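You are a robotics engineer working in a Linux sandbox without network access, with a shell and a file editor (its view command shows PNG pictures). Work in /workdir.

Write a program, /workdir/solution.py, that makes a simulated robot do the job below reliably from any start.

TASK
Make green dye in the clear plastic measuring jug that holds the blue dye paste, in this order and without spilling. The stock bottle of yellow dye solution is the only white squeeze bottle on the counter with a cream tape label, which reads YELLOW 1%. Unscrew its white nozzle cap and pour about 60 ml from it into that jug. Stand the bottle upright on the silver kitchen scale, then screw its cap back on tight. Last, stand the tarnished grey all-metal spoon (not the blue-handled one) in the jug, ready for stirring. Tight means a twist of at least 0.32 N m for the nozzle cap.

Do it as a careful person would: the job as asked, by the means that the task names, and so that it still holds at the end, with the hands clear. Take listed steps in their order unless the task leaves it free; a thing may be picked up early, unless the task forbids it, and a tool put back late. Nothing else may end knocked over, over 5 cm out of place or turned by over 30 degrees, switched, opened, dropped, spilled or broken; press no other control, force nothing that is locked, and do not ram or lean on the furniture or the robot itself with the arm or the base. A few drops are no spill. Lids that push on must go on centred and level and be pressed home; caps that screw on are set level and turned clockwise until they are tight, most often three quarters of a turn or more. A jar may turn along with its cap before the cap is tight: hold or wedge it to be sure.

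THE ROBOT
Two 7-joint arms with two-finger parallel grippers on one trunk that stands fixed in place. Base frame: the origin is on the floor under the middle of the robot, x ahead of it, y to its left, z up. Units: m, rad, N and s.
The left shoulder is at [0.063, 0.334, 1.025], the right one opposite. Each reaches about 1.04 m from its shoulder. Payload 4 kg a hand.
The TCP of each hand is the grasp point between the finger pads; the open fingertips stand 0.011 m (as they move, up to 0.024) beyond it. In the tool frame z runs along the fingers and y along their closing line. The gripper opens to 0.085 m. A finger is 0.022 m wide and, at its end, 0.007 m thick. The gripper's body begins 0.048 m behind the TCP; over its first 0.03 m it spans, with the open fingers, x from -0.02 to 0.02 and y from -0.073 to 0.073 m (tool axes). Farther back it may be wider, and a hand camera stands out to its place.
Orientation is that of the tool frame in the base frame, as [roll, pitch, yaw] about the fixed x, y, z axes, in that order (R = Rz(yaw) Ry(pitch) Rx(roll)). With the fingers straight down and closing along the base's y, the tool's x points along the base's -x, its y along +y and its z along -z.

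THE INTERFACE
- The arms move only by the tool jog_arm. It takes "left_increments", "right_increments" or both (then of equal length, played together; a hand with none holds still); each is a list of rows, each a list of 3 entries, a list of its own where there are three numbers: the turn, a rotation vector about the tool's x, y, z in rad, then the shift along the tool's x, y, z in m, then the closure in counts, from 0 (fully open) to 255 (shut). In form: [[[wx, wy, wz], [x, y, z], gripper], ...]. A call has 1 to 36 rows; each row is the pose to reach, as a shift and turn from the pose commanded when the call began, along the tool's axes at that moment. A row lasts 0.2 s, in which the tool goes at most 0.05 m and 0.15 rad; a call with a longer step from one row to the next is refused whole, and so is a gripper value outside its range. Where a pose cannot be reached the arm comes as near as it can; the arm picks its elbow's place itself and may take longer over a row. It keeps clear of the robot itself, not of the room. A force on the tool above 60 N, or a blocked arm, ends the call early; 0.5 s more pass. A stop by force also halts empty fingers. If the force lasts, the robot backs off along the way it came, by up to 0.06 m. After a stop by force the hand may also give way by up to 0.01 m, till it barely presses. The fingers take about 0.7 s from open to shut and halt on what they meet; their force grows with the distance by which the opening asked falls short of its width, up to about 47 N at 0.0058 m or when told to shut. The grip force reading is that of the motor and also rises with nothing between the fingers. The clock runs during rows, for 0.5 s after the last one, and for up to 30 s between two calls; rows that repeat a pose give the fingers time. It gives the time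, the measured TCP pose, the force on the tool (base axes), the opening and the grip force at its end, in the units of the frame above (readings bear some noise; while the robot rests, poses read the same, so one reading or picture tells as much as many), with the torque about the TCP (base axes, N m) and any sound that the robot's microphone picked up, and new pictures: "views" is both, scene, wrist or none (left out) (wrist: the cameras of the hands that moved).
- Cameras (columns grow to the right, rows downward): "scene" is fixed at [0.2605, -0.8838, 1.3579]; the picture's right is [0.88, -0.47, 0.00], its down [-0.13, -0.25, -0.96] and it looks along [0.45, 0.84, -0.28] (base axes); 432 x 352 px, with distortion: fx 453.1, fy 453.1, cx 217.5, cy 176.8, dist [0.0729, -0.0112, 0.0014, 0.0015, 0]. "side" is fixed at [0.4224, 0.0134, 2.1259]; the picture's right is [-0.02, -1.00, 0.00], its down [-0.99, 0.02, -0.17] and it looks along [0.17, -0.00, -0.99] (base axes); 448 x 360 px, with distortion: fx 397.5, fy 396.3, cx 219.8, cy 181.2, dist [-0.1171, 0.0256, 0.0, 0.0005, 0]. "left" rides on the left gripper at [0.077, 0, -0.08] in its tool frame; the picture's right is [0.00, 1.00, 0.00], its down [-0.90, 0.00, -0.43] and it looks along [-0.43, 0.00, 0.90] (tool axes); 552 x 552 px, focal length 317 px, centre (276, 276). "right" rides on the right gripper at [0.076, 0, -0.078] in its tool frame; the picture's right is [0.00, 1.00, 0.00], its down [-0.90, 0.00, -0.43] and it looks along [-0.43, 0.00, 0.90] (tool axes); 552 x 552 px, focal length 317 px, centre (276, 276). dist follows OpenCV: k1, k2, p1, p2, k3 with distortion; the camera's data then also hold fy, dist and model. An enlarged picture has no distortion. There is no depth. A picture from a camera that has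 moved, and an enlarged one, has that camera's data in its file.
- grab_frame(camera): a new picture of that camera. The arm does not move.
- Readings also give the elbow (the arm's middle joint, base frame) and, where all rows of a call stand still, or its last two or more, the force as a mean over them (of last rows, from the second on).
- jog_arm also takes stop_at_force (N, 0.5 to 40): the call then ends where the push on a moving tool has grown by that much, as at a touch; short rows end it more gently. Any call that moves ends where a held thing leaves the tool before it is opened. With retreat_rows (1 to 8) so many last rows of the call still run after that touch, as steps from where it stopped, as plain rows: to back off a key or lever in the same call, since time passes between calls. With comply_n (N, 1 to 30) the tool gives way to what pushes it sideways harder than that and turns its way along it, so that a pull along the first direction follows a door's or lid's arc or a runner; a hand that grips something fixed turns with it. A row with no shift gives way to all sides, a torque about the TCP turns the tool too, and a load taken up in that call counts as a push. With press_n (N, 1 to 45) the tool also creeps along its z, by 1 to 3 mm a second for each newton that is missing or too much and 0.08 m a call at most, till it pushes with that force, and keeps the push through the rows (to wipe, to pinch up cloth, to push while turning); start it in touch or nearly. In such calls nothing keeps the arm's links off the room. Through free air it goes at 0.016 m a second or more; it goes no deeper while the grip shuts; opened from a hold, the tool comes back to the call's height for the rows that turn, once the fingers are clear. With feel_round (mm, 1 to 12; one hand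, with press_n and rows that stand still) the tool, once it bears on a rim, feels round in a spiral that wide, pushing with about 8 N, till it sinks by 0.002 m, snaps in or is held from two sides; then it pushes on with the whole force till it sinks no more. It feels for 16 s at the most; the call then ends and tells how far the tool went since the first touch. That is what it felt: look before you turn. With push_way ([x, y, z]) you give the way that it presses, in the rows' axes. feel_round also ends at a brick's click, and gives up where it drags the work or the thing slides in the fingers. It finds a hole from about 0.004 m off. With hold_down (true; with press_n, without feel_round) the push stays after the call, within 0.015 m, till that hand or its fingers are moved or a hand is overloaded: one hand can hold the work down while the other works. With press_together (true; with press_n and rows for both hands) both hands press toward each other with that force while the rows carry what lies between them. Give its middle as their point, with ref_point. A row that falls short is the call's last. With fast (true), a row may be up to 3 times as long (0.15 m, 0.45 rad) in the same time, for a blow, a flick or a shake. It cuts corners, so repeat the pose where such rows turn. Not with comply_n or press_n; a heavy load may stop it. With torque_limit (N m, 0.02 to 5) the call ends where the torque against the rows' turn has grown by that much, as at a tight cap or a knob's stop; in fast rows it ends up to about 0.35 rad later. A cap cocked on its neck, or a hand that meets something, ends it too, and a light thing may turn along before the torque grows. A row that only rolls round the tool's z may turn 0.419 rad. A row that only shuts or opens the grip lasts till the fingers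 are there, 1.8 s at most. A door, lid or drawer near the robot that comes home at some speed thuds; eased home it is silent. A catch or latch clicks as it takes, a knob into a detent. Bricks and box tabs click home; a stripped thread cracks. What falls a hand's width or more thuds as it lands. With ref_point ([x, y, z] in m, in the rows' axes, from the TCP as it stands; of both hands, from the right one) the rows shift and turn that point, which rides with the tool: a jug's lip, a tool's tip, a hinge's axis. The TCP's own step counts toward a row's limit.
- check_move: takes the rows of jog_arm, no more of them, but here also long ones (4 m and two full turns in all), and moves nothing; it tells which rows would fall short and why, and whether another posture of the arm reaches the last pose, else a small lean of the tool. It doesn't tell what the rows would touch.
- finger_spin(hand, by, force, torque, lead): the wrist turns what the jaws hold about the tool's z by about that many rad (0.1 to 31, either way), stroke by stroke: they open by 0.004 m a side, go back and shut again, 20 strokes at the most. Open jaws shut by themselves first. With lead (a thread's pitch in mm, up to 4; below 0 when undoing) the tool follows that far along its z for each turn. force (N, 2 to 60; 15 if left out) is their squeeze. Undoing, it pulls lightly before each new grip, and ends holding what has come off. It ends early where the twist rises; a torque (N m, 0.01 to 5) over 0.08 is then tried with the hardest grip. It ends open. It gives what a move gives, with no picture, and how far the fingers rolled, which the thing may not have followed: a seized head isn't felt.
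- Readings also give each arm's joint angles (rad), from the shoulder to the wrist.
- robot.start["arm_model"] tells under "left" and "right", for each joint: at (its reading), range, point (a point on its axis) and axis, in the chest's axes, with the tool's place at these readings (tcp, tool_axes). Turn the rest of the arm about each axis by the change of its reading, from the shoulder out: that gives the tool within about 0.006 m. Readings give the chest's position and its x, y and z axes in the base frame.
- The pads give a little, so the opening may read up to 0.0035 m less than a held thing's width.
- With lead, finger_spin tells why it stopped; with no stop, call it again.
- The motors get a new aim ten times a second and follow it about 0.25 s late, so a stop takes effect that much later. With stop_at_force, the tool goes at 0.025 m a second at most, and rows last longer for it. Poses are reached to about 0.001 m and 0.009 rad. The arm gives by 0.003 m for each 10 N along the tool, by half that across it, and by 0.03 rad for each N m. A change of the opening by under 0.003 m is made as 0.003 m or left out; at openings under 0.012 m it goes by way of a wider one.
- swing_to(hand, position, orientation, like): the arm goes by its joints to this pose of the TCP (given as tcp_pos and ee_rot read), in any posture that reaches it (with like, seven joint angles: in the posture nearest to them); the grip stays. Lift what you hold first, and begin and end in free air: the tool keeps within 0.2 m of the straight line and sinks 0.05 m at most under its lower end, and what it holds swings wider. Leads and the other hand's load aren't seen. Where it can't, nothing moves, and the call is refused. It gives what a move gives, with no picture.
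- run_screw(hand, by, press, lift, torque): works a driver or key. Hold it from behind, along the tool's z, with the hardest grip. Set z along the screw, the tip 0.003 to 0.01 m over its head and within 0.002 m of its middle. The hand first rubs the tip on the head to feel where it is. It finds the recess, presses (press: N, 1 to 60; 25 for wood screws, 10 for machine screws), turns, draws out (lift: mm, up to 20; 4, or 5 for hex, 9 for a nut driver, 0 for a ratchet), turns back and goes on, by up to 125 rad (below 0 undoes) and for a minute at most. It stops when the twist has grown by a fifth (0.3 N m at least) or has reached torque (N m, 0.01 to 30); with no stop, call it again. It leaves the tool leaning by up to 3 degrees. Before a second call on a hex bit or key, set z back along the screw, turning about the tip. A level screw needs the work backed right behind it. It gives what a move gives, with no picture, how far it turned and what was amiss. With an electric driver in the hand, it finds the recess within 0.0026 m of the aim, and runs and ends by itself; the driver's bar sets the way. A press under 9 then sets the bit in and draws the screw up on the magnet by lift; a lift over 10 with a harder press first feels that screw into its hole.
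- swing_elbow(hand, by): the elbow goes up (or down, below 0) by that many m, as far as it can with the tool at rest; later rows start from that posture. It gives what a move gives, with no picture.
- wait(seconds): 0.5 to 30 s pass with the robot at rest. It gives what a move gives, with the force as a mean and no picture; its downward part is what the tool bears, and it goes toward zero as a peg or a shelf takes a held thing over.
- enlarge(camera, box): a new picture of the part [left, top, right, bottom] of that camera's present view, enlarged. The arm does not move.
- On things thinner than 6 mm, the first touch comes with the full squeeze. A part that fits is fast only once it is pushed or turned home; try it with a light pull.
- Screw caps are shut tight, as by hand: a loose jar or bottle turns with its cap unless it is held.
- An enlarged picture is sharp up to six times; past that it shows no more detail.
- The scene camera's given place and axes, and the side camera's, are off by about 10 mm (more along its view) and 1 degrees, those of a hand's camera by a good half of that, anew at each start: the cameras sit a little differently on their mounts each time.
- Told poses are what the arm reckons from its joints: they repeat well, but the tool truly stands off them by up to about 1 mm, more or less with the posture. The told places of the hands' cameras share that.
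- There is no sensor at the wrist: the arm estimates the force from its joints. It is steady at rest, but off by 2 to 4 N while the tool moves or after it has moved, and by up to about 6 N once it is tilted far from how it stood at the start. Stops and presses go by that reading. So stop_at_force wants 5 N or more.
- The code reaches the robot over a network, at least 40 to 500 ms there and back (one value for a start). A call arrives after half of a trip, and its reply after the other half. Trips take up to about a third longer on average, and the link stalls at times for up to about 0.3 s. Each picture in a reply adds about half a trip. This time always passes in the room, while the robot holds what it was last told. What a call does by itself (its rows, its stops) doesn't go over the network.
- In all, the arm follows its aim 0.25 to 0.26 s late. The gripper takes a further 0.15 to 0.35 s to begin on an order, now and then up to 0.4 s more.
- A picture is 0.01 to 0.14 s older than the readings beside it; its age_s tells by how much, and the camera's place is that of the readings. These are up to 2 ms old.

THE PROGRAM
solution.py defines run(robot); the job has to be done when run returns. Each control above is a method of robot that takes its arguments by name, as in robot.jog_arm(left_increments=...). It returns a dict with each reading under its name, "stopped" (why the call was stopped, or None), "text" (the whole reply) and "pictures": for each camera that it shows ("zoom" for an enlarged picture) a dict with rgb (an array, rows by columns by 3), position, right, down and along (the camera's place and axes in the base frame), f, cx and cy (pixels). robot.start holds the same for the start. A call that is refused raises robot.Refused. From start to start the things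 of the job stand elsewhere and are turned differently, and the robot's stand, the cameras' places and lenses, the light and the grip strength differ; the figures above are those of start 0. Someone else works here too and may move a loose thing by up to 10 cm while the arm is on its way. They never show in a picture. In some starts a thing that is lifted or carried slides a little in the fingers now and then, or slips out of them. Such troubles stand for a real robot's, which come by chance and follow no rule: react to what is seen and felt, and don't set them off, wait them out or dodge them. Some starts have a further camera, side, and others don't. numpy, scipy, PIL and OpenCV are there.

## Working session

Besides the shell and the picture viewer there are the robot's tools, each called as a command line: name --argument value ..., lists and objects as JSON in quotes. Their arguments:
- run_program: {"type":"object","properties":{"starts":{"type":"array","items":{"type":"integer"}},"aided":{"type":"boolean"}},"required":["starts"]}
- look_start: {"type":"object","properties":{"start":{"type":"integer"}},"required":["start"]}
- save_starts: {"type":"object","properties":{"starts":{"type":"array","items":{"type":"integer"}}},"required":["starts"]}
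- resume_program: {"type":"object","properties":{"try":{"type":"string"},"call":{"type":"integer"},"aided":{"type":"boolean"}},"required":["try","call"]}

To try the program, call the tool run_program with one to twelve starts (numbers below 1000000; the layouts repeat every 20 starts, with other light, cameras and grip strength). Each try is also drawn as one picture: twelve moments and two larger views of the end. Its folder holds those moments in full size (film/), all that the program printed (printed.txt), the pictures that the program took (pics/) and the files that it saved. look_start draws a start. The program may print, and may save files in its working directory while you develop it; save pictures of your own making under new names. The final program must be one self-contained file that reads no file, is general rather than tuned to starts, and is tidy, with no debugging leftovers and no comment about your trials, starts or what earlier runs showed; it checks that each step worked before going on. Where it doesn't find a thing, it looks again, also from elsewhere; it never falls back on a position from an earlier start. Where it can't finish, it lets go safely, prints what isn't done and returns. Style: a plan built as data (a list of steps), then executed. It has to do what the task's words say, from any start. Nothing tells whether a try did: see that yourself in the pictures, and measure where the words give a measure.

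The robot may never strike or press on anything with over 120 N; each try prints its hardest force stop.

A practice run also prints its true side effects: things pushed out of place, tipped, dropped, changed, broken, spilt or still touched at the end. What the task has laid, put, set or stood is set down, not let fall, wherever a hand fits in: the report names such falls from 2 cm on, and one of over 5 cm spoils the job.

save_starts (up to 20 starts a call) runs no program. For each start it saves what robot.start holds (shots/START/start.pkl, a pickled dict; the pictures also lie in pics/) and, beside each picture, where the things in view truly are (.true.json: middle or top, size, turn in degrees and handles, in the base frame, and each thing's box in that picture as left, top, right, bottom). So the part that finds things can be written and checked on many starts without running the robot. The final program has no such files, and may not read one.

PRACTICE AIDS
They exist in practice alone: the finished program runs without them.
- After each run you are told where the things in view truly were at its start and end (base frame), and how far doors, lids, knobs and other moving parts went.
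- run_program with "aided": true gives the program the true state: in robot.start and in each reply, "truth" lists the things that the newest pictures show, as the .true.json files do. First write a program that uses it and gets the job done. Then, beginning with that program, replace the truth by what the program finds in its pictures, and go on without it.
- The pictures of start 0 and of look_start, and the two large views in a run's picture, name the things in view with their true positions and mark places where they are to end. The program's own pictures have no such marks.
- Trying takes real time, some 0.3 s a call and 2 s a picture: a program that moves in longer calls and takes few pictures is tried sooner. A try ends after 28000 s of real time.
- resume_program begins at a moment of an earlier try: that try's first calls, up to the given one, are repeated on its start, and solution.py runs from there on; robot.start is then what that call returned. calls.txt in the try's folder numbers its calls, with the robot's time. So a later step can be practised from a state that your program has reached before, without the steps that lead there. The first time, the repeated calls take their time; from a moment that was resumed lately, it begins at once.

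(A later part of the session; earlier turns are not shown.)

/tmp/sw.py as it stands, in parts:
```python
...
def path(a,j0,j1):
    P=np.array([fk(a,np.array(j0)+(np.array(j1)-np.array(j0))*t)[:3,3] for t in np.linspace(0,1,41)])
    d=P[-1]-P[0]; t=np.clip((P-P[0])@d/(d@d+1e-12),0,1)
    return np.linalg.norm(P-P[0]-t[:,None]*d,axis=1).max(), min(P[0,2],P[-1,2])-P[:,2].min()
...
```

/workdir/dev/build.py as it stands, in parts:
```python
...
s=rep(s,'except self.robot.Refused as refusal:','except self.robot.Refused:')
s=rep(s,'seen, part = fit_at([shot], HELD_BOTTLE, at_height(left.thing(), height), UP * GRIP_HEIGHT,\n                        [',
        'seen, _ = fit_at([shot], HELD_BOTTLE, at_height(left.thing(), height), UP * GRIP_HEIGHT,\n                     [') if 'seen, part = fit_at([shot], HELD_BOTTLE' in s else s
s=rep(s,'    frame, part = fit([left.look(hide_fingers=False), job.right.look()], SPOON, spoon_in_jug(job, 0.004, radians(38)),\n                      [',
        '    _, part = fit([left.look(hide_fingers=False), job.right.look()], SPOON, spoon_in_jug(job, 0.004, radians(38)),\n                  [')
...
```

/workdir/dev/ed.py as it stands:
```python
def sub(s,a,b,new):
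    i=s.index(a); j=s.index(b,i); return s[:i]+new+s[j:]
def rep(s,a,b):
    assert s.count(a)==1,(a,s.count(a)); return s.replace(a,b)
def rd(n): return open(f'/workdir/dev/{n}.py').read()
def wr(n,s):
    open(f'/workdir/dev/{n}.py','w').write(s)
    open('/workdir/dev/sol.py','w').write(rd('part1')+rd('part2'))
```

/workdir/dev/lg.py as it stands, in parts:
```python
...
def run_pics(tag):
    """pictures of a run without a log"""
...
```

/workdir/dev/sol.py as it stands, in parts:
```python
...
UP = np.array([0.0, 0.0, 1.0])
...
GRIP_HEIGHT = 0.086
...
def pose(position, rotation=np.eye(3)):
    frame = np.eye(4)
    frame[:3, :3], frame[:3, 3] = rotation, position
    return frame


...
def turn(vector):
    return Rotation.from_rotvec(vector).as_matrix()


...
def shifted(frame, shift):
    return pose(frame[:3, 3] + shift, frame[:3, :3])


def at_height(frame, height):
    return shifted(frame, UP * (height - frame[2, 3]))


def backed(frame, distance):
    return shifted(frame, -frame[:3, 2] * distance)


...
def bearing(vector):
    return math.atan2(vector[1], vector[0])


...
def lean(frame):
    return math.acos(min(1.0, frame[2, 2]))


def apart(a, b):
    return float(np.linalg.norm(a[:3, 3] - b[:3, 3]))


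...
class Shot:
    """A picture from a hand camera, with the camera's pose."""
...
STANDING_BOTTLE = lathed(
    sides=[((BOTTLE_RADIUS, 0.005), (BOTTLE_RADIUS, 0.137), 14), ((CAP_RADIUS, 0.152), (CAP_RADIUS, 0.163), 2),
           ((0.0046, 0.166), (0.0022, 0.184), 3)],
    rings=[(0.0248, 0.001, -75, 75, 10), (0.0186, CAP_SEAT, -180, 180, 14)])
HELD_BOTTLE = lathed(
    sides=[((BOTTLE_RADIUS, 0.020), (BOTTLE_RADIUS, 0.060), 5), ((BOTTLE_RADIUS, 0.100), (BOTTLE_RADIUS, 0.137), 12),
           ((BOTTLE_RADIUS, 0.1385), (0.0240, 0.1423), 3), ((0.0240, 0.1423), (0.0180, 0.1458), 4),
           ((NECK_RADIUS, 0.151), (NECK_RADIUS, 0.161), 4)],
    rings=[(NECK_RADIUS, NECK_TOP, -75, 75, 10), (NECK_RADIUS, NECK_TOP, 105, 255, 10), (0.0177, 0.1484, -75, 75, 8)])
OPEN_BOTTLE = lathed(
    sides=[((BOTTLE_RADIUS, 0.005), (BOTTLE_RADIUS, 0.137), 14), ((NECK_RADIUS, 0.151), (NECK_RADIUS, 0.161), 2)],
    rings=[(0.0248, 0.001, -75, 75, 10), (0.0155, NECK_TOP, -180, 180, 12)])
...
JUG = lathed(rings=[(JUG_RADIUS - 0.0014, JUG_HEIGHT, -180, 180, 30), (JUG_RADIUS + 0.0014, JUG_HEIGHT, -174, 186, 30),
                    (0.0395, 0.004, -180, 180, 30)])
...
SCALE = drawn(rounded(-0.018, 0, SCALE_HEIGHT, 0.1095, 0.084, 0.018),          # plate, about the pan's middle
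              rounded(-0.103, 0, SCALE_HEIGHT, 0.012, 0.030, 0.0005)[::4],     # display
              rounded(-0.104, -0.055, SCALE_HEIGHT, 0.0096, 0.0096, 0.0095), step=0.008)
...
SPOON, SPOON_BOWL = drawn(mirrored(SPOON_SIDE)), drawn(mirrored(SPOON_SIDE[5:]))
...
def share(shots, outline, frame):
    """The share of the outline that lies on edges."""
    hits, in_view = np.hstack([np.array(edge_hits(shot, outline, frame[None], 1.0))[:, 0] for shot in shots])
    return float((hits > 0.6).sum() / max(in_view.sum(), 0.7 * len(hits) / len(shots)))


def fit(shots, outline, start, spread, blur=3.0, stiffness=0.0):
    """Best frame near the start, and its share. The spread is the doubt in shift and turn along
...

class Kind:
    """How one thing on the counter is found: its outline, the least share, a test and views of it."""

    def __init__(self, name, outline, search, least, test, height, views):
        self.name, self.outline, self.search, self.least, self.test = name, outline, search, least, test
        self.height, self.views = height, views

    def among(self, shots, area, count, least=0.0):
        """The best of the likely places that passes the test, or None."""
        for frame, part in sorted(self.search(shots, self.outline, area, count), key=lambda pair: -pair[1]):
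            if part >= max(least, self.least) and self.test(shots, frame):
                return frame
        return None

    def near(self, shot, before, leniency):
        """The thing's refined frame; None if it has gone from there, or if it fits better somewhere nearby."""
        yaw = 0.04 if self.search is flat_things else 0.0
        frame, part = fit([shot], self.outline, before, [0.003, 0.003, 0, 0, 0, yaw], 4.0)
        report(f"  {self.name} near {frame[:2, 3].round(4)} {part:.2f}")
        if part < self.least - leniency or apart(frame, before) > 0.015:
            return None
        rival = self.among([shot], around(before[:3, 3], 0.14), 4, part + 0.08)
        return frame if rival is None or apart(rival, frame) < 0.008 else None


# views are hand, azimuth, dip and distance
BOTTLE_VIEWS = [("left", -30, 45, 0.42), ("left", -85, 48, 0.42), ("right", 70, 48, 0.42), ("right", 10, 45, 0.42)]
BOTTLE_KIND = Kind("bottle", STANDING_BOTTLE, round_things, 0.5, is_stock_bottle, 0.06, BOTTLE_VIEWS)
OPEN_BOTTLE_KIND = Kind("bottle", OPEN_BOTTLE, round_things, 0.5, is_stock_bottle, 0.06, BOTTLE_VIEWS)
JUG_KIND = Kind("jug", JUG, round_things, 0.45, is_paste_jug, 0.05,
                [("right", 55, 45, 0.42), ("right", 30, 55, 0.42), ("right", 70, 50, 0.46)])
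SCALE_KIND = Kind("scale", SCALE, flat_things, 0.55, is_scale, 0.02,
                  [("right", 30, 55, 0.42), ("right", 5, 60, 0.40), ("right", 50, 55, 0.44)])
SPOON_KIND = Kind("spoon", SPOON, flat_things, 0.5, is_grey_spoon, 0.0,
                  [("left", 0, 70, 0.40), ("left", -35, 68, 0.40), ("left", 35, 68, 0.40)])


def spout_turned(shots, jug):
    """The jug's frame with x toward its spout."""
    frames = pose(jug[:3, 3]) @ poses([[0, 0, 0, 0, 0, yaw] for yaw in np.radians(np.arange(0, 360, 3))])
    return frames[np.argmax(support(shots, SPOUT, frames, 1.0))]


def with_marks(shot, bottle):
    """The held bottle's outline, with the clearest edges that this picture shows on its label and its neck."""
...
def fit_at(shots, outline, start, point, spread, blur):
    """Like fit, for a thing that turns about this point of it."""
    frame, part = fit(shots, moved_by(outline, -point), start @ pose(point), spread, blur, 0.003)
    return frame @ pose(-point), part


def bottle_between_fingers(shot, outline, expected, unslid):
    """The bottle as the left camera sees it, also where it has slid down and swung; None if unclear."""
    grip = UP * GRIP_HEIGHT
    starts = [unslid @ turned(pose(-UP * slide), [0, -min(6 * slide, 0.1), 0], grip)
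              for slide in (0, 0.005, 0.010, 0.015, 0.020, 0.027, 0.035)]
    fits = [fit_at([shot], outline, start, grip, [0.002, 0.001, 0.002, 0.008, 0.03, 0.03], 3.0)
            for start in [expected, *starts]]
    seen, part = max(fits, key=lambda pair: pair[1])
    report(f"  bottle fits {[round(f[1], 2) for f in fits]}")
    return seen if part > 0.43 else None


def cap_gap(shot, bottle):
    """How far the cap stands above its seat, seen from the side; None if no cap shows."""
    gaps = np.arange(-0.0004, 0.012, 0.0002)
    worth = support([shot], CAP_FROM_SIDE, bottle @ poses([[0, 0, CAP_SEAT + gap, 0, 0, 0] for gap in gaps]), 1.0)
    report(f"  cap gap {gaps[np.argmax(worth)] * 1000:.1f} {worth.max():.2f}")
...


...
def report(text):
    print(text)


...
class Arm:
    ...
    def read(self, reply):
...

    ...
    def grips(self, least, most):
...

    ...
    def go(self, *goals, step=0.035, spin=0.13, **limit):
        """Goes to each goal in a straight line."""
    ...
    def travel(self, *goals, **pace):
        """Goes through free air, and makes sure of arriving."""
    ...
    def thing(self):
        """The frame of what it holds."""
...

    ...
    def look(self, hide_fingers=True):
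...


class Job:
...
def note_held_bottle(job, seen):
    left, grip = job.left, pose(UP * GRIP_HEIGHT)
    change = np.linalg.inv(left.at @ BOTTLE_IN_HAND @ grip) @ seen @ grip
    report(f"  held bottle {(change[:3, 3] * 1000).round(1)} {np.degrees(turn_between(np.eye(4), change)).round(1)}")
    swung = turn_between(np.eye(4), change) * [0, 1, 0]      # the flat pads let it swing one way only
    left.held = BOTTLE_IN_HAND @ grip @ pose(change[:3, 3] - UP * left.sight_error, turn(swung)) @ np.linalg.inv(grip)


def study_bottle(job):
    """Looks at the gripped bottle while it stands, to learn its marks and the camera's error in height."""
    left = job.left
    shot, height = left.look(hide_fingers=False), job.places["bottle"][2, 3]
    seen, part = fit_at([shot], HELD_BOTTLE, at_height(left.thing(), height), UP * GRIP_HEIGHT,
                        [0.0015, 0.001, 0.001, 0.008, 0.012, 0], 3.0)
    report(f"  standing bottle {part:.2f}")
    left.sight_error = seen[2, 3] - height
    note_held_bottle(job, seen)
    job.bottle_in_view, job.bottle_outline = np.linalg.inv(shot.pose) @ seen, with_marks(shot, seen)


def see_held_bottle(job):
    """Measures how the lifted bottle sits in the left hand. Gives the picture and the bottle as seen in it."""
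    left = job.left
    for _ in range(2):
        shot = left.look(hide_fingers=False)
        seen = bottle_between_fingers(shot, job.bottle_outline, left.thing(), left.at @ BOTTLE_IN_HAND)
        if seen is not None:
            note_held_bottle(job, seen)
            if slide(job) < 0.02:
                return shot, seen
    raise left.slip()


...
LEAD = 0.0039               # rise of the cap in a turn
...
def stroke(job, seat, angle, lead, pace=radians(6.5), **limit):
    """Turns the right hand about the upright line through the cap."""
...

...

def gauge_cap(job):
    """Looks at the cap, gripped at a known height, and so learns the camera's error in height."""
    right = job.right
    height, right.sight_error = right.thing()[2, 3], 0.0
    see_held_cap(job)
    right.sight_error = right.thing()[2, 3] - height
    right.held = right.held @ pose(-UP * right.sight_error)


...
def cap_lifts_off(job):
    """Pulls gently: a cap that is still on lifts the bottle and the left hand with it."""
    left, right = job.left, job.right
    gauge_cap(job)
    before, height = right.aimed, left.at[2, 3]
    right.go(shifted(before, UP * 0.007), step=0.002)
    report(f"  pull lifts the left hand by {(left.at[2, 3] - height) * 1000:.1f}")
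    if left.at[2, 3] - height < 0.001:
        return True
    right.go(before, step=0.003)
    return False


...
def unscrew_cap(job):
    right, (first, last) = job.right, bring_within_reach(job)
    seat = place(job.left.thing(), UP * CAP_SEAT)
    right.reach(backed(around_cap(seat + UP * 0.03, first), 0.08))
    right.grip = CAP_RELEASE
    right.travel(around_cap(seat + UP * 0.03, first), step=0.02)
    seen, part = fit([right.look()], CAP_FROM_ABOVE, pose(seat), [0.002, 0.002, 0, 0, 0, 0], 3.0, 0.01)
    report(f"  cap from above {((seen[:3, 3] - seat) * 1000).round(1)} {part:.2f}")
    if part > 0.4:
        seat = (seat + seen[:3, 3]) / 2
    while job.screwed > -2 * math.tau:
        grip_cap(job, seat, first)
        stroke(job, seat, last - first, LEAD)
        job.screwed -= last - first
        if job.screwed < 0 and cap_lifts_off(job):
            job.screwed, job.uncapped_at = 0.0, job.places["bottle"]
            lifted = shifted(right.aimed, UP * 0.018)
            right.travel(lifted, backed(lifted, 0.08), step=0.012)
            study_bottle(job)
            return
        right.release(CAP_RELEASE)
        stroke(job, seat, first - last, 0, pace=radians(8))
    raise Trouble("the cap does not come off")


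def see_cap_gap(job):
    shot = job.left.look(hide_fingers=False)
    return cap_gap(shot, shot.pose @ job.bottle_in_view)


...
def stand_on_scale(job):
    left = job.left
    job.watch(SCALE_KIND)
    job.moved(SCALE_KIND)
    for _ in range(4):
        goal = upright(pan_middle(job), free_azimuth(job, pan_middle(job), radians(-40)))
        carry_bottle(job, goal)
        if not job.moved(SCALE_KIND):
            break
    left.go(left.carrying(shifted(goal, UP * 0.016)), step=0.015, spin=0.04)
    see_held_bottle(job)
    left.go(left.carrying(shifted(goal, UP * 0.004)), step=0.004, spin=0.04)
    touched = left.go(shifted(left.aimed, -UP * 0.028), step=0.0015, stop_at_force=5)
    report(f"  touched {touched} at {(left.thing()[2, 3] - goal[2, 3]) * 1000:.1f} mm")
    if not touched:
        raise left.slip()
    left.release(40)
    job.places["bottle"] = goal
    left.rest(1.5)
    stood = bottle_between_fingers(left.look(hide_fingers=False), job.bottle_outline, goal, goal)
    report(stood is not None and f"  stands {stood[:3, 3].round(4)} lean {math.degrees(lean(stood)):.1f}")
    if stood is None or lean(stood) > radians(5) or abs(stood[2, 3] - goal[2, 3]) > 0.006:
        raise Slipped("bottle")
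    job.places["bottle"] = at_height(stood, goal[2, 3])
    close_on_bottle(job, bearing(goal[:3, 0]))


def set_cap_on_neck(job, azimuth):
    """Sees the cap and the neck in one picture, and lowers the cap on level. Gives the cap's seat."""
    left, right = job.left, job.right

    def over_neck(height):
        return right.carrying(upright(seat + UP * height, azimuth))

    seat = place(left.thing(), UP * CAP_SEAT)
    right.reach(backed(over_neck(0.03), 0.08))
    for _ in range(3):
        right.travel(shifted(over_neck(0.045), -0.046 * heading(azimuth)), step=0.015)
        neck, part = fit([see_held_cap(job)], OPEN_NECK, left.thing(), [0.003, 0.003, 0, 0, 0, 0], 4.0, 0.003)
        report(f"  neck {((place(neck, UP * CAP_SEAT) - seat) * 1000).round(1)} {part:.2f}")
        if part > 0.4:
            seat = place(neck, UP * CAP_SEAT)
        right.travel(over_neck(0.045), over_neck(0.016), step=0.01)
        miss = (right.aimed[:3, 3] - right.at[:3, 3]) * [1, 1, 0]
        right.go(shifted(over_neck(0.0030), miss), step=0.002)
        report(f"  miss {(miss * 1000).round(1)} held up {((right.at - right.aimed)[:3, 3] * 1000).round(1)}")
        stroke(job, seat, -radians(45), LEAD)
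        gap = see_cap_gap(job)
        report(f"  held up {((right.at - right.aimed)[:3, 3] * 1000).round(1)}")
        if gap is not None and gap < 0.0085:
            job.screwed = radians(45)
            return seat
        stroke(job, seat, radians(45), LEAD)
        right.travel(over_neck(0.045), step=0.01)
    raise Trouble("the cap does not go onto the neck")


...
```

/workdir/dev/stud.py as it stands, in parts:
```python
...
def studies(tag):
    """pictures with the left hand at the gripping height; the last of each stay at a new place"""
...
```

View /tmp/m.png

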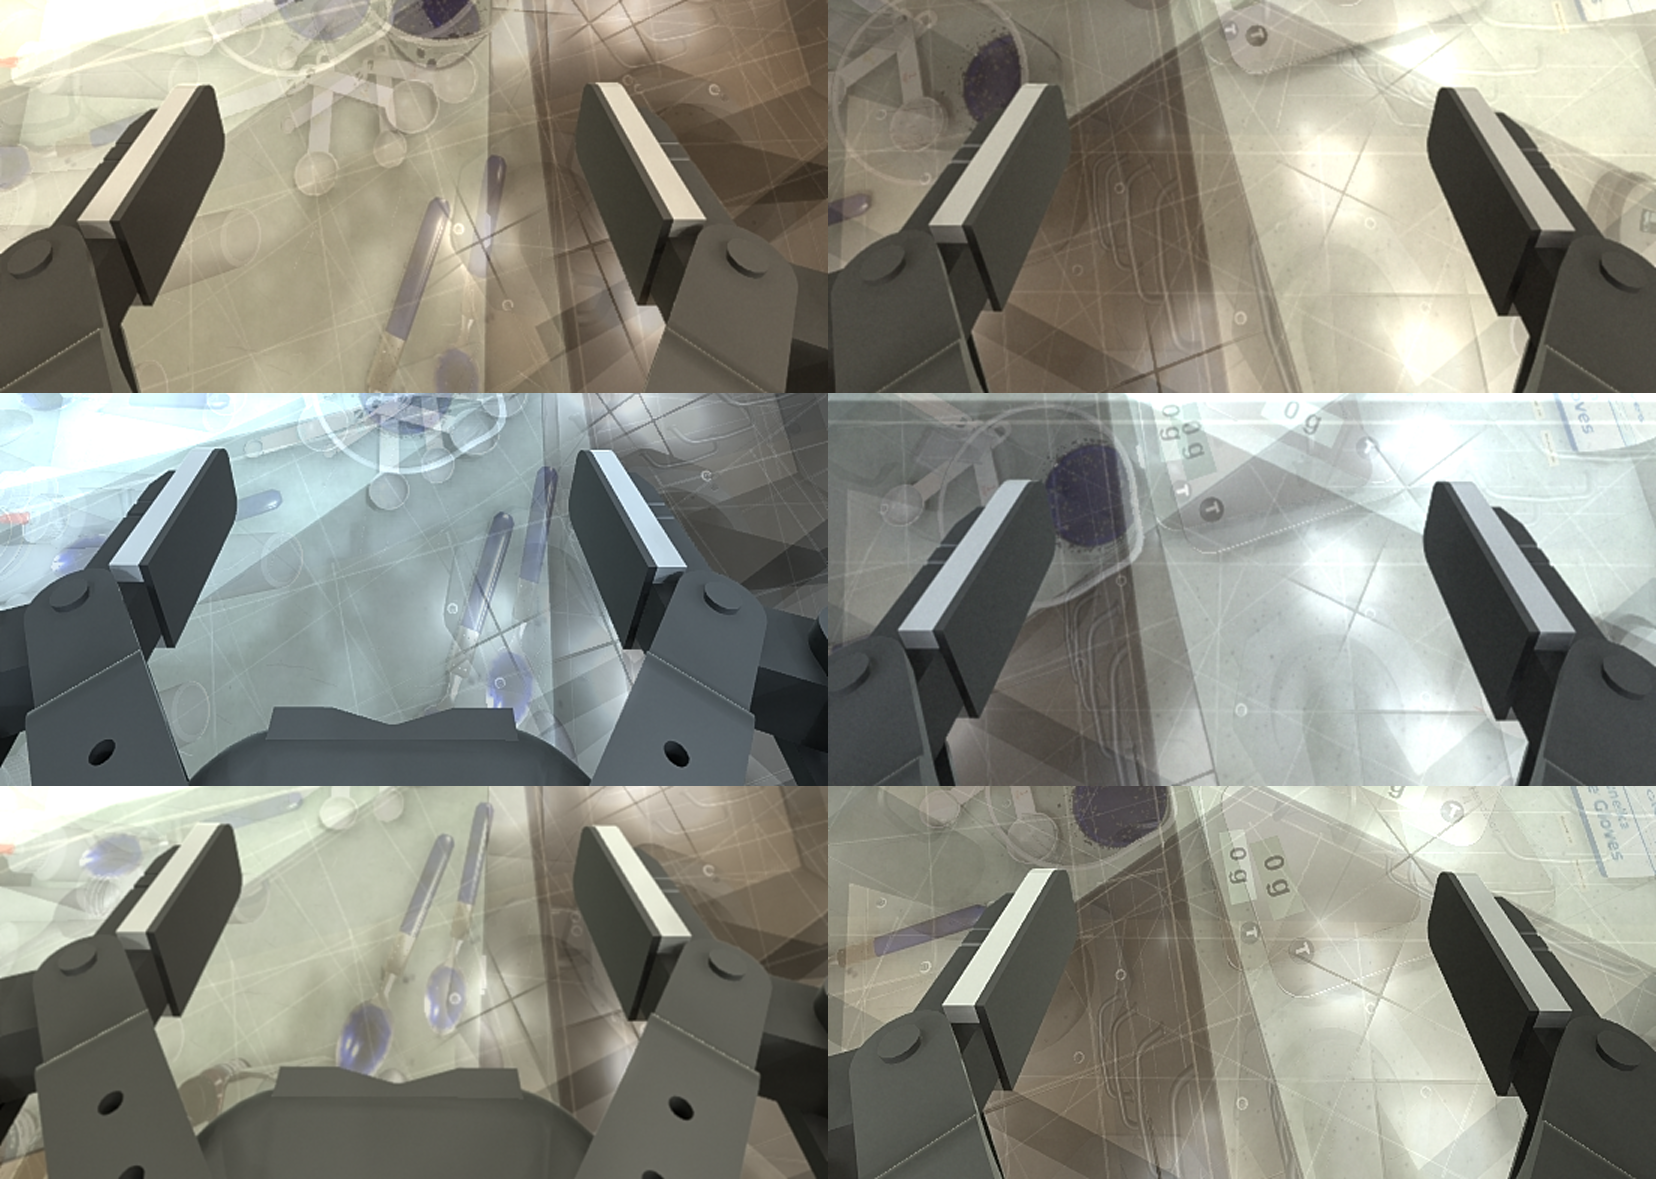

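```bash
cd /workdir/dev; cat > /tmp/e.py <<'EOF'
from ed import *
s=rd('part1')
s=sub(s,'class Kind:','    def among(','''class Kind:
    """How one thing on the counter is found: its outline, the least share, a test and views of it."""

    def __init__(self, name, outline, search, least, test, height, views, doubt):
        self.name, self.outline, self.search, self.least, self.test = name, outline, search, least, test
        self.height, self.views, self.doubt = height, views, doubt

''')
s=rep(s,'''        yaw = 0.04 if self.search is flat_things else 0.0
        frame, part = fit([shot], self.outline, before, [0.003, 0.003, 0, 0, 0, yaw], 4.0)
''','''        frame, part = fit([shot], self.outline, before, self.doubt, 4.0)
        frame = at_height(frame, before[2, 3])
''')
s=sub(s,'# views are hand','def spout_turned','''# views are hand, azimuth, dip and distance
BOTTLE_VIEWS = [("left", -30, 45, 0.42), ("left", -85, 48, 0.42), ("right", 70, 48, 0.42), ("right", 10, 45, 0.42)]
JUG_VIEWS = [("right", 55, 45, 0.42), ("right", 30, 55, 0.42), ("right", 70, 50, 0.46)]
SCALE_VIEWS = [("right", 30, 55, 0.42), ("right", 5, 60, 0.40), ("right", 50, 55, 0.44)]
SPOON_VIEWS = [("left", 0, 70, 0.40), ("left", -35, 68, 0.40), ("left", 35, 68, 0.40)]
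# the doubt in a known place, as for fit; seen level, a thing shows the camera's error in height
SEEN_LEVEL, ROUND, FLAT = [0.003, 0.003, 0.003, 0, 0, 0], [0.003, 0.003, 0, 0, 0, 0], [0.003, 0.003, 0, 0, 0, 0.04]
BOTTLE_KIND = Kind("bottle", STANDING_BOTTLE, round_things, 0.5, is_stock_bottle, 0.06, BOTTLE_VIEWS, SEEN_LEVEL)
OPEN_BOTTLE_KIND = Kind("bottle", OPEN_BOTTLE, round_things, 0.5, is_stock_bottle, 0.06, BOTTLE_VIEWS, SEEN_LEVEL)
JUG_KIND = Kind("jug", JUG, round_things, 0.45, is_paste_jug, 0.05, JUG_VIEWS, ROUND)
SCALE_KIND = Kind("scale", SCALE, flat_things, 0.55, is_scale, 0.02, SCALE_VIEWS, FLAT)
SPOON_KIND = Kind("spoon", SPOON, flat_things, 0.5, is_grey_spoon, 0.0, SPOON_VIEWS, FLAT)


''')
s=rep(s,'''def bottle_between_fingers(''','''def bottle_on_its_foot(shot, expected):
    """The gripped, standing bottle as the left camera sees it, which may be some mm too high or too low."""
    fits = [fit_at([shot], HELD_BOTTLE, shifted(expected, UP * error), UP * GRIP_HEIGHT,
                   [0.0015, 0.001, 0.001, 0.008, 0.012, 0], 3.0) for error in np.arange(-4, 5) * 0.002]
    report(f"  standing bottle {[round(part, 2) for _, part in fits]}")
    return max(fits, key=lambda pair: pair[1])[0]


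def bottle_between_fingers(''')
wr('part1',s)
s=rd('part2')
s=rep(s,'pose(change[:3, 3] - UP * left.sight_error, turn(swung))','pose(change[:3, 3], turn(swung))')
s=sub(s,'def study_bottle(job):','def see_held_bottle','''def look_at_bottle(job):
    """A picture of the bottle between the left fingers, with the camera's error in height taken out."""
    left = job.left
    shot = left.look(hide_fingers=False)
    shot.pose = shifted(shot.pose, -left.sight_error * left.at[:3, 0])
    return shot


def study_bottle(job):
    """Looks at the gripped bottle while it stands, to learn its marks and the camera's error in height."""
    shot, height = look_at_bottle(job), job.places["bottle"][2, 3]
    seen = bottle_on_its_foot(shot, at_height(job.left.thing(), height))
    job.bottle_in_view, job.bottle_outline = np.linalg.inv(shot.pose) @ seen, with_marks(shot, seen)
    job.left.sight_error += seen[2, 3] - height
    report(f"  sight error {job.left.sight_error * 1000:.1f}")
    note_held_bottle(job, at_height(seen, height))


''')
s=rep(s,'''        shot = left.look(hide_fingers=False)
        seen = bottle_between_fingers(''','''        shot = look_at_bottle(job)
        seen = bottle_between_fingers(''')
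s=rep(s,'stood = bottle_between_fingers(left.look(hide_fingers=False), ','stood = bottle_between_fingers(look_at_bottle(job), ')
s=rep(s,'''    shot = job.left.look(hide_fingers=False)
    return cap_gap(''','''    shot = look_at_bottle(job)
    return cap_gap(''')
s=rep(s,'''    gauge_cap(job)
    before, height = right.aimed, left.at[2, 3]
    right.go(shifted(before, UP * 0.007), step=0.002)
''','''    before, height = right.aimed, left.at[2, 3]
    right.go(at_height(before, right.at[2, 3] + 0.007), step=0.002)
''')
s=rep(s,'''        if job.screwed < 0 and cap_lifts_off(job):
            job.screwed, job.uncapped_at = 0.0, job.places["bottle"]
            lifted = shifted(right.aimed, UP * 0.018)
            right.travel(lifted, backed(lifted, 0.08), step=0.012)
            study_bottle(job)
            return
''','''        if job.screwed < 0:
            gauge_cap(job)
            if cap_lifts_off(job):
                job.screwed, job.uncapped_at = 0.0, job.places["bottle"]
                lifted = shifted(right.aimed, UP * 0.018)
                right.travel(lifted, backed(lifted, 0.08), step=0.012)
                study_bottle(job)
                return
''')
s=rep(s,'''        if gap is not None and gap < 0.0085:
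            job.screwed = radians(45)
            return seat
        stroke(job, seat, radians(45), LEAD)
        right.travel(over_neck(0.045), step=0.01)
''','''        if (gap is not None and gap < 0.0085) or not cap_lifts_off(job):
            job.screwed = radians(45)
            return seat
        right.travel(shifted(right.aimed, UP * 0.03), step=0.01)
''')
s=rep(s,'''    """Sees the cap and the neck in one picture, and lowers the cap on level. Gives the cap's seat."""''',
'''    """Sees the cap and the neck in one picture, lowers the cap on level and starts it on the thread,
    which it sees from the side or else feels. Gives the cap's seat."""''')
wr('part2',s)
b=open('build.py').read()
i=b.index("s=rep(s,'seen, part = fit_at"); j=b.index("s=rep(s,'    frame, part = fit([left.look")
open('build.py','w').write(b[:i]+b[j:])
EOF
PYTHONPATH=. python /tmp/e.py; python build.py; python mock.py final | cut -c1-130 | head -8
cat > stud2.py <<'EOF'
"""all studies and approaches in the recorded runs, with the present code"""
import sys; sys.path.insert(0,'/workdir/dev')
from stud import *
import sol; sol.report=lambda t:None
def one(tag):
    mounts,k,out=studies(tag); pics=dict(run_pics(tag)); txt=[]
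    level=[o for o in out if lean(o[2])<.06]
    low=[o for o in level if abs(o[2][2,3]-.9)<.003]; top=[o for o in level if abs(o[2][2,3]-.918)<.004]
    if len(low)<4 or len(top)<3: return tag+' -'
    Bc=low[-1][2]; grips=[o for o in low if apart(o[2],Bc)<.004]
    # the regrip on the scale: the first picture after the right hand's look at the scale and the release
    names=sorted(pics); neck=[n for i,n in enumerate(names) if n.endswith('left') and names[i+1:i+2] and names[i+1].endswith('right') and any(n==o[0] for o in top)]
    for n,s,B in grips+[o for o in top if o[0] in neck[:1]]:
        h=.9 if B[2,3]<.91 else .918
        seen=bottle_on_its_foot(s,at_height(B,h)); txt.append(f'{(seen[2,3]-h)*1000:5.1f}/{share([s],HELD_BOTTLE,seen):.2f}')
    for grp,ref in ((low,grips[0][2]),(top[-1:],top[-2][2])):
      for n,s,B in grp:
        if .04<apart(B,ref)<.11 and abs(bearing(B[:3,0])-bearing(ref[:3,0]))<.02 and (grp is not low or n<grips[0][0]):
            s=Shot(pics[n],'left',mounts['left']); P0=pose(np.r_[ref[:2,3],.9 if ref[2,3]<.91 else .918])
            a,pa=fit([s],STANDING_BOTTLE,P0,ROUND,4.0); b,pb=fit([s],STANDING_BOTTLE,P0,SEEN_LEVEL,4.0)
            txt.append(f'| {pa:.2f}>{pb:.2f} z{(b[2,3]-P0[2,3])*1000:4.1f} d{np.hypot(*(a-b)[:2,3])*1000:3.1f}')
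    return f'{tag:16} '+' '.join(txt)
from multiprocessing import Pool
tags=[os.path.basename(t) for t in sorted(glob.glob('/workdir/runs/02[0147]_*'))]+['022_start59']
with Pool(2) as P:
    for l in P.imap(one,tags): print(l,flush=True)
EOF
timeout 570 python stud2.py
```

```text
unused local is_scale shots
1459 lines
plain 117 |  {'left': [0.48, 0.1, 1.18], 'right': [0.4, -0.25, 1.18]} {'left': 0, 'right': 0}
bottle out 127 | stopped: the bottle ha / set the bottle down / done, with about 60 ml {'left': [0.48, 0.1, 1.18], 'right': [0.4, 
bottle neck 135 | stopped: the bottle ha / set the bottle down / done, with about 60 ml {'left': [0.48, 0.1, 1.18], 'right': [0.4,
cap 126 | stopped: the cap has s / look for the cap / done, with about 60 ml {'left': [0.48, 0.1, 1.18], 'right': [0.4, -0.25, 1.1
cap2 130 | stopped: the cap has s / look for the cap / done, with about 60 ml {'left': [0.48, 0.1, 1.18], 'right': [0.4, -0.25, 1.
spoon 128 | stopped: the spoon has / look for the spoon / done, with about 60 ml {'left': [0.48, 0.1, 1.18], 'right': [0.4, -0.25,
spoon2 129 | stopped: the spoon has / look for the spoon / done, with about 60 ml {'left': [0.48, 0.1, 1.18], 'right': [0.4, -0.25
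fail find 3 119 | done, with about 60 ml {'left': [0.48, 0.1, 1.18], 'right': [0.4, -0.25, 1.18]} {'left': 0, 'right': 0}
020_start25       -0.2/0.74  -0.4/0.71  -0.6/0.74 | 0.71>0.90 z-1.1 d1.0 | 0.73>0.84 z-0.9 d0.5 | 0.74>0.81 z-0.8 d0.5
020_start27       -0.7/0.62  -1.0/0.69  -1.0/0.65 | 0.76>0.81 z-0.8 d0.7 | 0.77>0.76 z 0.1 d0.1 | 0.71>0.74 z-0.7 d0.3
020_start28        1.2/0.74   1.2/0.70   1.2/0.75 | 0.60>0.61 z 2.7 d2.3 | 0.61>0.65 z 2.7 d1.6 | 0.66>0.68 z 1.5 d0.8
020_start29        1.3/0.62  -0.7/0.68  -0.5/0.81 | 0.69>0.79 z-1.1 d0.8 | 0.68>0.85 z-1.0 d0.7 | 0.71>0.71 z-0.1 d0.1
020_start33       -0.1/0.67  -0.2/0.77   0.0/0.79 | 0.76>0.77 z 0.6 d0.6 | 0.71>0.71 z 1.5 d0.5 | 0.74>0.77 z 1.0 d0.5
020_start34       -1.1/0.68  -0.7/0.75  -1.4/0.81 | 0.74>0.77 z-0.7 d0.7 | 0.74>0.79 z-0.8 d0.5 | 0.69>0.73 z-0.8 d0.4
020_start35       -1.3/0.75  -1.8/0.80  -1.0/0.80 | 0.66>0.85 z-2.3 d1.8 | 0.73>0.87 z-1.5 d0.7 | 0.68>0.74 z-0.8 d0.4
020_start36        0.2/0.69   0.1/0.81   0.1/0.79 | 0.90>0.92 z-0.7 d0.5 | 0.87>0.90 z-0.5 d0.5 | 0.84>0.77 z 0.5 d0.3
020_start37       -0.7/0.74  -1.1/0.73  -1.1/0.79 | 0.73>0.89 z-1.6 d1.4 | 0.76>0.90 z-1.3 d0.8 | 0.66>0.74 z-0.5 d0.3
020_start38       -0.5/0.79  -0.8/0.74  -0.5/0.76 | 0.73>0.92 z-1.6 d1.4 | 0.74>0.95 z-1.2 d0.2 | 0.77>0.79 z-0.4 d0.2
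020_start39       -0.0/0.79  -0.3/0.73  -0.2/0.73 | 0.65>0.79 z-1.0 d0.7 | 0.69>0.79 z-0.6 d0.3 | 0.73>0.76 z 0.3 d0.2
020_start40        0.2/0.81   0.3/0.76   0.3/0.80 | 0.84>0.85 z-0.1 d0.1 | 0.63>0.84 z 1.0 d0.6 | 0.68>0.81 z 0.7 d0.4
021_start101       1.9/0.76  -0.2/0.82  -0.1/0.77 | 0.82>0.82 z-0.4 d0.3 | 0.73>0.81 z-0.5 d0.2 | 0.82>0.82 z-0.0 d0.0
021_start1011     -0.7/0.77  -0.9/0.73  -0.1/0.75 | 0.77>0.79 z-0.8 d0.5 | 0.73>0.89 z-0.7 d0.2 | 0.71>0.82 z 0.9 d0.6
021_start1112      1.0/0.75  -0.6/0.74  -0.3/0.79 | 0.79>0.85 z-0.5 d0.5 | 0.71>0.89 z-0.7 d0.3 | 0.79>0.74 z 0.2 d0.1
021_start1219      0.2/0.75   0.1/0.82   0.2/0.74 | 0.84>0.87 z-0.7 d0.6 | 0.92>0.89 z-0.2 d0.1 | 0.74>0.77 z-0.4 d0.3
021_start202      -0.3/0.70  -0.6/0.74  -0.1/0.77 | 0.79>0.94 z-1.0 d0.8 | 0.85>0.87 z-0.5 d0.2 | 0.85>0.85 z-0.2 d0.2
021_start303       2.0/0.69   0.3/0.74   1.2/0.82 | 0.84>0.82 z-0.2 d0.2 | 0.82>0.85 z-0.3 d0.2 | 0.81>0.73 z 0.6 d0.4
021_start404      -0.2/0.65  -0.2/0.81   0.4/0.77 | 0.84>0.84 z 0.8 d0.7 | 0.77>0.85 z-0.7 d0.1 | 0.74>0.84 z-1.1 d0.5
021_start506      -1.5/0.73  -1.4/0.73  -1.8/0.82 | 0.65>0.84 z-1.3 d1.0 | 0.69>0.85 z-1.6 d1.1 | 0.68>0.84 z-1.4 d0.5
021_start607      -0.4/0.63  -0.6/0.69   0.3/0.69 | 0.81>0.94 z-0.8 d0.7 | 0.82>0.90 z-0.5 d0.4 | 0.73>0.77 z 0.7 d0.4
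021_start708       0.1/0.82  -0.2/0.73   0.4/0.85 | 0.92>0.92 z 0.1 d0.1 | 0.90>0.90 z 0.3 d0.1 | 0.77>0.82 z 0.7 d0.5
021_start809       0.6/0.69   0.5/0.75   0.4/0.73 | 0.74>0.77 z 1.7 d1.1 | 0.77>0.76 z 2.4 d0.5 | 0.77>0.81 z-0.4 d0.2
021_start910      -0.8/0.73  -1.3/0.76  -0.9/0.74 | 0.71>0.94 z-1.6 d1.5 | 0.71>0.85 z-1.4 d0.4 | 0.68>0.82 z-1.0 d0.5
024_start1300     -0.7/0.77  -1.2/0.74  -0.7/0.85 | 0.65>0.85 z-1.7 d1.4 | 0.69>0.82 z-1.5 d0.8 | 0.69>0.73 z-1.3 d0.8
024_start1405     -0.8/0.75  -1.4/0.70  -1.0/0.82 | 0.68>0.90 z-1.2 d1.0 | 0.73>0.87 z-1.1 d0.6 | 0.69>0.71 z-0.4 d0.3
024_start1513      1.9/0.73   0.1/0.76   0.2/0.79 | 0.79>0.81 z-0.7 d0.6 | 0.74>0.79 z-0.4 d0.1 | 0.76>0.74 z 0.4 d0.2
024_start1614      0.7/0.86   0.4/0.85   0.1/0.81 | 0.76>0.79 z 0.7 d0.4 | 0.71>0.77 z 1.2 d0.5 | 0.81>0.82 z 0.5 d0.3
024_start1715     -0.3/0.73  -0.3/0.79  -0.1/0.75 | 0.87>0.90 z-0.3 d0.2 | 0.82>0.90 z-0.5 d0.2 | 0.79>0.81 z 0.0 d0.0
024_start1816      0.5/0.70   0.3/0.82   0.4/0.75 | 0.89>0.90 z 0.1 d0.0 | 0.90>0.90 z 0.1 d0.1 | 0.81>0.81 z 0.3 d0.2
024_start1917     -0.2/0.69  -0.4/0.75  -0.3/0.76 | 0.76>0.89 z-1.2 d1.1 | 0.76>0.95 z-1.0 d0.1 | 0.73>0.82 z-0.6 d0.3
024_start2018     -0.4/0.77  -0.7/0.74   0.2/0.71 | 0.73>0.90 z-1.2 d0.7 | 0.79>0.92 z-1.1 d0.3 | 0.68>0.74 z-0.3 d0.1
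024_start2119      2.6/0.73   0.8/0.76   1.5/0.76 | 0.85>0.84 z 0.1 d0.1 | 0.92>0.92 z 0.2 d0.1 | 0.84>0.87 z 0.5 d0.3
024_start2202     -0.4/0.68  -0.8/0.71  -0.1/0.70 | 0.66>0.89 z-1.4 d1.1 | 0.74>0.95 z-1.3 d0.8 | 0.69>0.69 z 0.1 d0.1
024_start2307      0.7/0.73   0.4/0.73   1.0/0.80 | 0.82>0.84 z 0.4 d0.4 | 0.73>0.77 z 1.0 d0.5 | 0.56>0.71 z 1.2 d0.7
024_start2410     -1.0/0.73  -1.3/0.82  -0.8/0.79 | 0.77>0.85 z-1.0 d1.0 | 0.79>0.79 z 0.0 d0.0 | 0.79>0.77 z-0.2 d0.2
027_start270853    0.4/0.73   0.3/0.82   0.5/0.80 | 0.90>0.89 z-0.2 d0.2 | 0.89>0.90 z-0.3 d0.1 | 0.76>0.85 z 0.8 d0.5
027_start378951   -0.1/0.70   0.2/0.71   0.1/0.77 | 0.82>0.85 z-0.2 d0.2 | 0.79>0.81 z 0.1 d0.1 | 0.76>0.79 z-0.3 d0.1
027_start558792    6.5/0.63   6.2/0.74   5.9/0.86 | 0.45>0.81 z 6.3 d6.6 | 0.47>0.85 z 6.3 d6.2 | 0.48>0.74 z 7.1 d5.2
027_start656159   -1.8/0.74  -2.0/0.77  -0.3/0.80 | 0.63>0.90 z-3.0 d2.3 | 0.81>0.87 z-2.6 d0.3 | 0.71>0.76 z-1.2 d0.7
027_start686704    0.6/0.81   0.5/0.80   1.8/0.79 | 0.84>0.84 z-0.1 d0.1 | 0.82>0.85 z 0.4 d0.5 | 0.65>0.73 z 1.7 d0.9
027_start726985    1.9/0.68   0.0/0.79   0.0/0.69 | 0.85>0.87 z-0.2 d0.1 | 0.82>0.85 z-0.4 d0.1 | 0.76>0.77 z-0.3 d0.2
027_start778846    0.0/0.85  -0.3/0.76   0.1/0.75 | 0.84>0.85 z-0.3 d0.3 | 0.85>0.85 z 0.0 d0.0 | 0.76>0.79 z 0.3 d0.2
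027_start780820    0.1/0.74  -0.1/0.74   0.5/0.83 | 0.68>0.77 z-0.8 d0.7 | 0.69>0.79 z-0.5 d0.4 | 0.68>0.79 z 1.1 d0.9
027_start836821   -0.6/0.71  -0.6/0.76  -1.6/0.83 | 0.82>0.85 z-0.5 d0.5 | 0.76>0.87 z-0.6 d0.3 | 0.61>0.79 z-1.9 d0.2
027_start885388    1.7/0.68   1.5/0.83   2.0/0.74 | 0.71>0.82 z 3.1 d2.8 | 0.69>0.85 z 1.6 d1.0 | 0.66>0.76 z 4.5 d1.3
027_start970127   -0.9/0.73  -1.4/0.80 | 0.82>0.95 z-0.7 d0.4 | 0.68>0.79 z 0.9 d0.9 | 0.82>0.82 z-0.2 d0.2 | 0.63>0.71 z-1.3 d0.8
027_start991230    0.4/0.86  -0.1/0.82   0.7/0.80 | 0.89>0.85 z 0.2 d0.0 | 0.84>0.90 z 0.4 d0.0 | 0.68>0.81 z 0.9 d0.5
022_start59        3.7/0.69   3.6/0.83   2.7/0.73 | 0.55>0.79 z 5.4 d5.2 | 0.48>0.77 z 5.5 d0.6 | 0.63>0.74 z 3.5 d1.4
```

```bash
cd /workdir/dev; ls; python build.py; wc -l final.py; diff <(cat /workdir/solution.py) final_v24.py && echo same_as_v24; diff final_v24.py final.py
```

```text
__pycache__
build.py
cal.py
cal2.py
clear.py
data.py
ed.py
exp.py
exp2.py
final.py
final_v21.py
final_v24.py
inject.py
kin.py
lg.py
lib0.py
mock.py
mont.py
part1.py
part1_v16.py
part1_v18.py
part1_v20.py
part1_v24.py
part2.py
part2_v16.py
part2_v18.py
part2_v20.py
part2_v24.py
show.py
sol.py
solution_dev.py
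stud.py
stud2.py
surv.py
t1.py
t2.py
t3.py
torque_test.py
tr.py
wrap.py
unused local is_scale shots
1459 lines
1459 final.py
same_as_v24
462c462
<     def __init__(self, name, outline, search, least, test, height, views):
---
>     def __init__(self, name, outline, search, least, test, height, views, doubt):
464c464
<         self.height, self.views = height, views
---
>         self.height, self.views, self.doubt = height, views, doubt
475,476c475,476
<         yaw = 0.04 if self.search is flat_things else 0.0
<         frame, part = fit([shot], self.outline, before, [0.003, 0.003, 0, 0, 0, yaw], 4.0)
---
>         frame, part = fit([shot], self.outline, before, self.doubt, 4.0)
>         frame = at_height(frame, before[2, 3])
485,492c485,494
< BOTTLE_KIND = Kind("bottle", STANDING_BOTTLE, round_things, 0.5, is_stock_bottle, 0.06, BOTTLE_VIEWS)
< OPEN_BOTTLE_KIND = Kind("bottle", OPEN_BOTTLE, round_things, 0.5, is_stock_bottle, 0.06, BOTTLE_VIEWS)
< JUG_KIND = Kind("jug", JUG, round_things, 0.45, is_paste_jug, 0.05,
<                 [("right", 55, 45, 0.42), ("right", 30, 55, 0.42), ("right", 70, 50, 0.46)])
< SCALE_KIND = Kind("scale", SCALE, flat_things, 0.55, is_scale, 0.02,
<                   [("right", 30, 55, 0.42), ("right", 5, 60, 0.40), ("right", 50, 55, 0.44)])
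< SPOON_KIND = Kind("spoon", SPOON, flat_things, 0.5, is_grey_spoon, 0.0,
<                   [("left", 0, 70, 0.40), ("left", -35, 68, 0.40), ("left", 35, 68, 0.40)])
---
> JUG_VIEWS = [("right", 55, 45, 0.42), ("right", 30, 55, 0.42), ("right", 70, 50, 0.46)]
> SCALE_VIEWS = [("right", 30, 55, 0.42), ("right", 5, 60, 0.40), ("right", 50, 55, 0.44)]
> SPOON_VIEWS = [("left", 0, 70, 0.40), ("left", -35, 68, 0.40), ("left", 35, 68, 0.40)]
> # the doubt in a known place, as for fit; seen level, a thing shows the camera's error in height
> SEEN_LEVEL, ROUND, FLAT = [0.003, 0.003, 0.003, 0, 0, 0], [0.003, 0.003, 0, 0, 0, 0], [0.003, 0.003, 0, 0, 0, 0.04]
> BOTTLE_KIND = Kind("bottle", STANDING_BOTTLE, round_things, 0.5, is_stock_bottle, 0.06, BOTTLE_VIEWS, SEEN_LEVEL)
> OPEN_BOTTLE_KIND = Kind("bottle", OPEN_BOTTLE, round_things, 0.5, is_stock_bottle, 0.06, BOTTLE_VIEWS, SEEN_LEVEL)
> JUG_KIND = Kind("jug", JUG, round_things, 0.45, is_paste_jug, 0.05, JUG_VIEWS, ROUND)
> SCALE_KIND = Kind("scale", SCALE, flat_things, 0.55, is_scale, 0.02, SCALE_VIEWS, FLAT)
> SPOON_KIND = Kind("spoon", SPOON, flat_things, 0.5, is_grey_spoon, 0.0, SPOON_VIEWS, FLAT)
526a529,535
> def bottle_on_its_foot(shot, expected):
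>     """The gripped, standing bottle as the left camera sees it, which may be some mm too high or too low."""
>     fits = [fit_at([shot], HELD_BOTTLE, shifted(expected, UP * error), UP * GRIP_HEIGHT,
>                    [0.0015, 0.001, 0.001, 0.008, 0.012, 0], 3.0) for error in np.arange(-4, 5) * 0.002]
>     return max(fits, key=lambda pair: pair[1])[0]
> 
> 
862c871,879
<     left.held = BOTTLE_IN_HAND @ grip @ pose(change[:3, 3] - UP * left.sight_error, turn(swung)) @ np.linalg.inv(grip)
---
>     left.held = BOTTLE_IN_HAND @ grip @ pose(change[:3, 3], turn(swung)) @ np.linalg.inv(grip)
> 
> 
> def look_at_bottle(job):
>     """A picture of the bottle between the left fingers, with the camera's error in height taken out."""
>     left = job.left
>     shot = left.look(hide_fingers=False)
>     shot.pose = shifted(shot.pose, -left.sight_error * left.at[:3, 0])
>     return shot
867,872c884,885
<     left = job.left
<     shot, height = left.look(hide_fingers=False), job.places["bottle"][2, 3]
<     seen, _ = fit_at([shot], HELD_BOTTLE, at_height(left.thing(), height), UP * GRIP_HEIGHT,
<                      [0.0015, 0.001, 0.001, 0.008, 0.012, 0], 3.0)
<     left.sight_error = seen[2, 3] - height
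<     note_held_bottle(job, seen)
---
>     shot, height = look_at_bottle(job), job.places["bottle"][2, 3]
>     seen = bottle_on_its_foot(shot, at_height(job.left.thing(), height))
873a887,888
>     job.left.sight_error += seen[2, 3] - height
>     note_held_bottle(job, at_height(seen, height))
880c895
<         shot = left.look(hide_fingers=False)
---
>         shot = look_at_bottle(job)
1024d1038
<     gauge_cap(job)
1026c1040
<     right.go(shifted(before, UP * 0.007), step=0.002)
---
>     right.go(at_height(before, right.at[2, 3] + 0.007), step=0.002)
1060,1065c1074,1081
<         if job.screwed < 0 and cap_lifts_off(job):
<             job.screwed, job.uncapped_at = 0.0, job.places["bottle"]
<             lifted = shifted(right.aimed, UP * 0.018)
<             right.travel(lifted, backed(lifted, 0.08), step=0.012)
<             study_bottle(job)
<             return
---
>         if job.screwed < 0:
>             gauge_cap(job)
>             if cap_lifts_off(job):
>                 job.screwed, job.uncapped_at = 0.0, job.places["bottle"]
>                 lifted = shifted(right.aimed, UP * 0.018)
>                 right.travel(lifted, backed(lifted, 0.08), step=0.012)
>                 study_bottle(job)
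>                 return
1072c1088
<     shot = job.left.look(hide_fingers=False)
---
>     shot = look_at_bottle(job)
1185c1201
<     stood = bottle_between_fingers(left.look(hide_fingers=False), job.bottle_outline, goal, goal)
---
>     stood = bottle_between_fingers(look_at_bottle(job), job.bottle_outline, goal, goal)
1193c1209,1210
<     """Sees the cap and the neck in one picture, and lowers the cap on level. Gives the cap's seat."""
---
>     """Sees the cap and the neck in one picture, lowers the cap on level and starts it on the thread,
>     which it sees from the side or else feels. Gives the cap's seat."""
1211c1228
<         if gap is not None and gap < 0.0085:
---
>         if (gap is not None and gap < 0.0085) or not cap_lifts_off(job):
1214,1215c1231
<         stroke(job, seat, radians(45), LEAD)
<         right.travel(over_neck(0.045), step=0.01)
---
>         right.travel(shifted(right.aimed, UP * 0.03), step=0.01)
```

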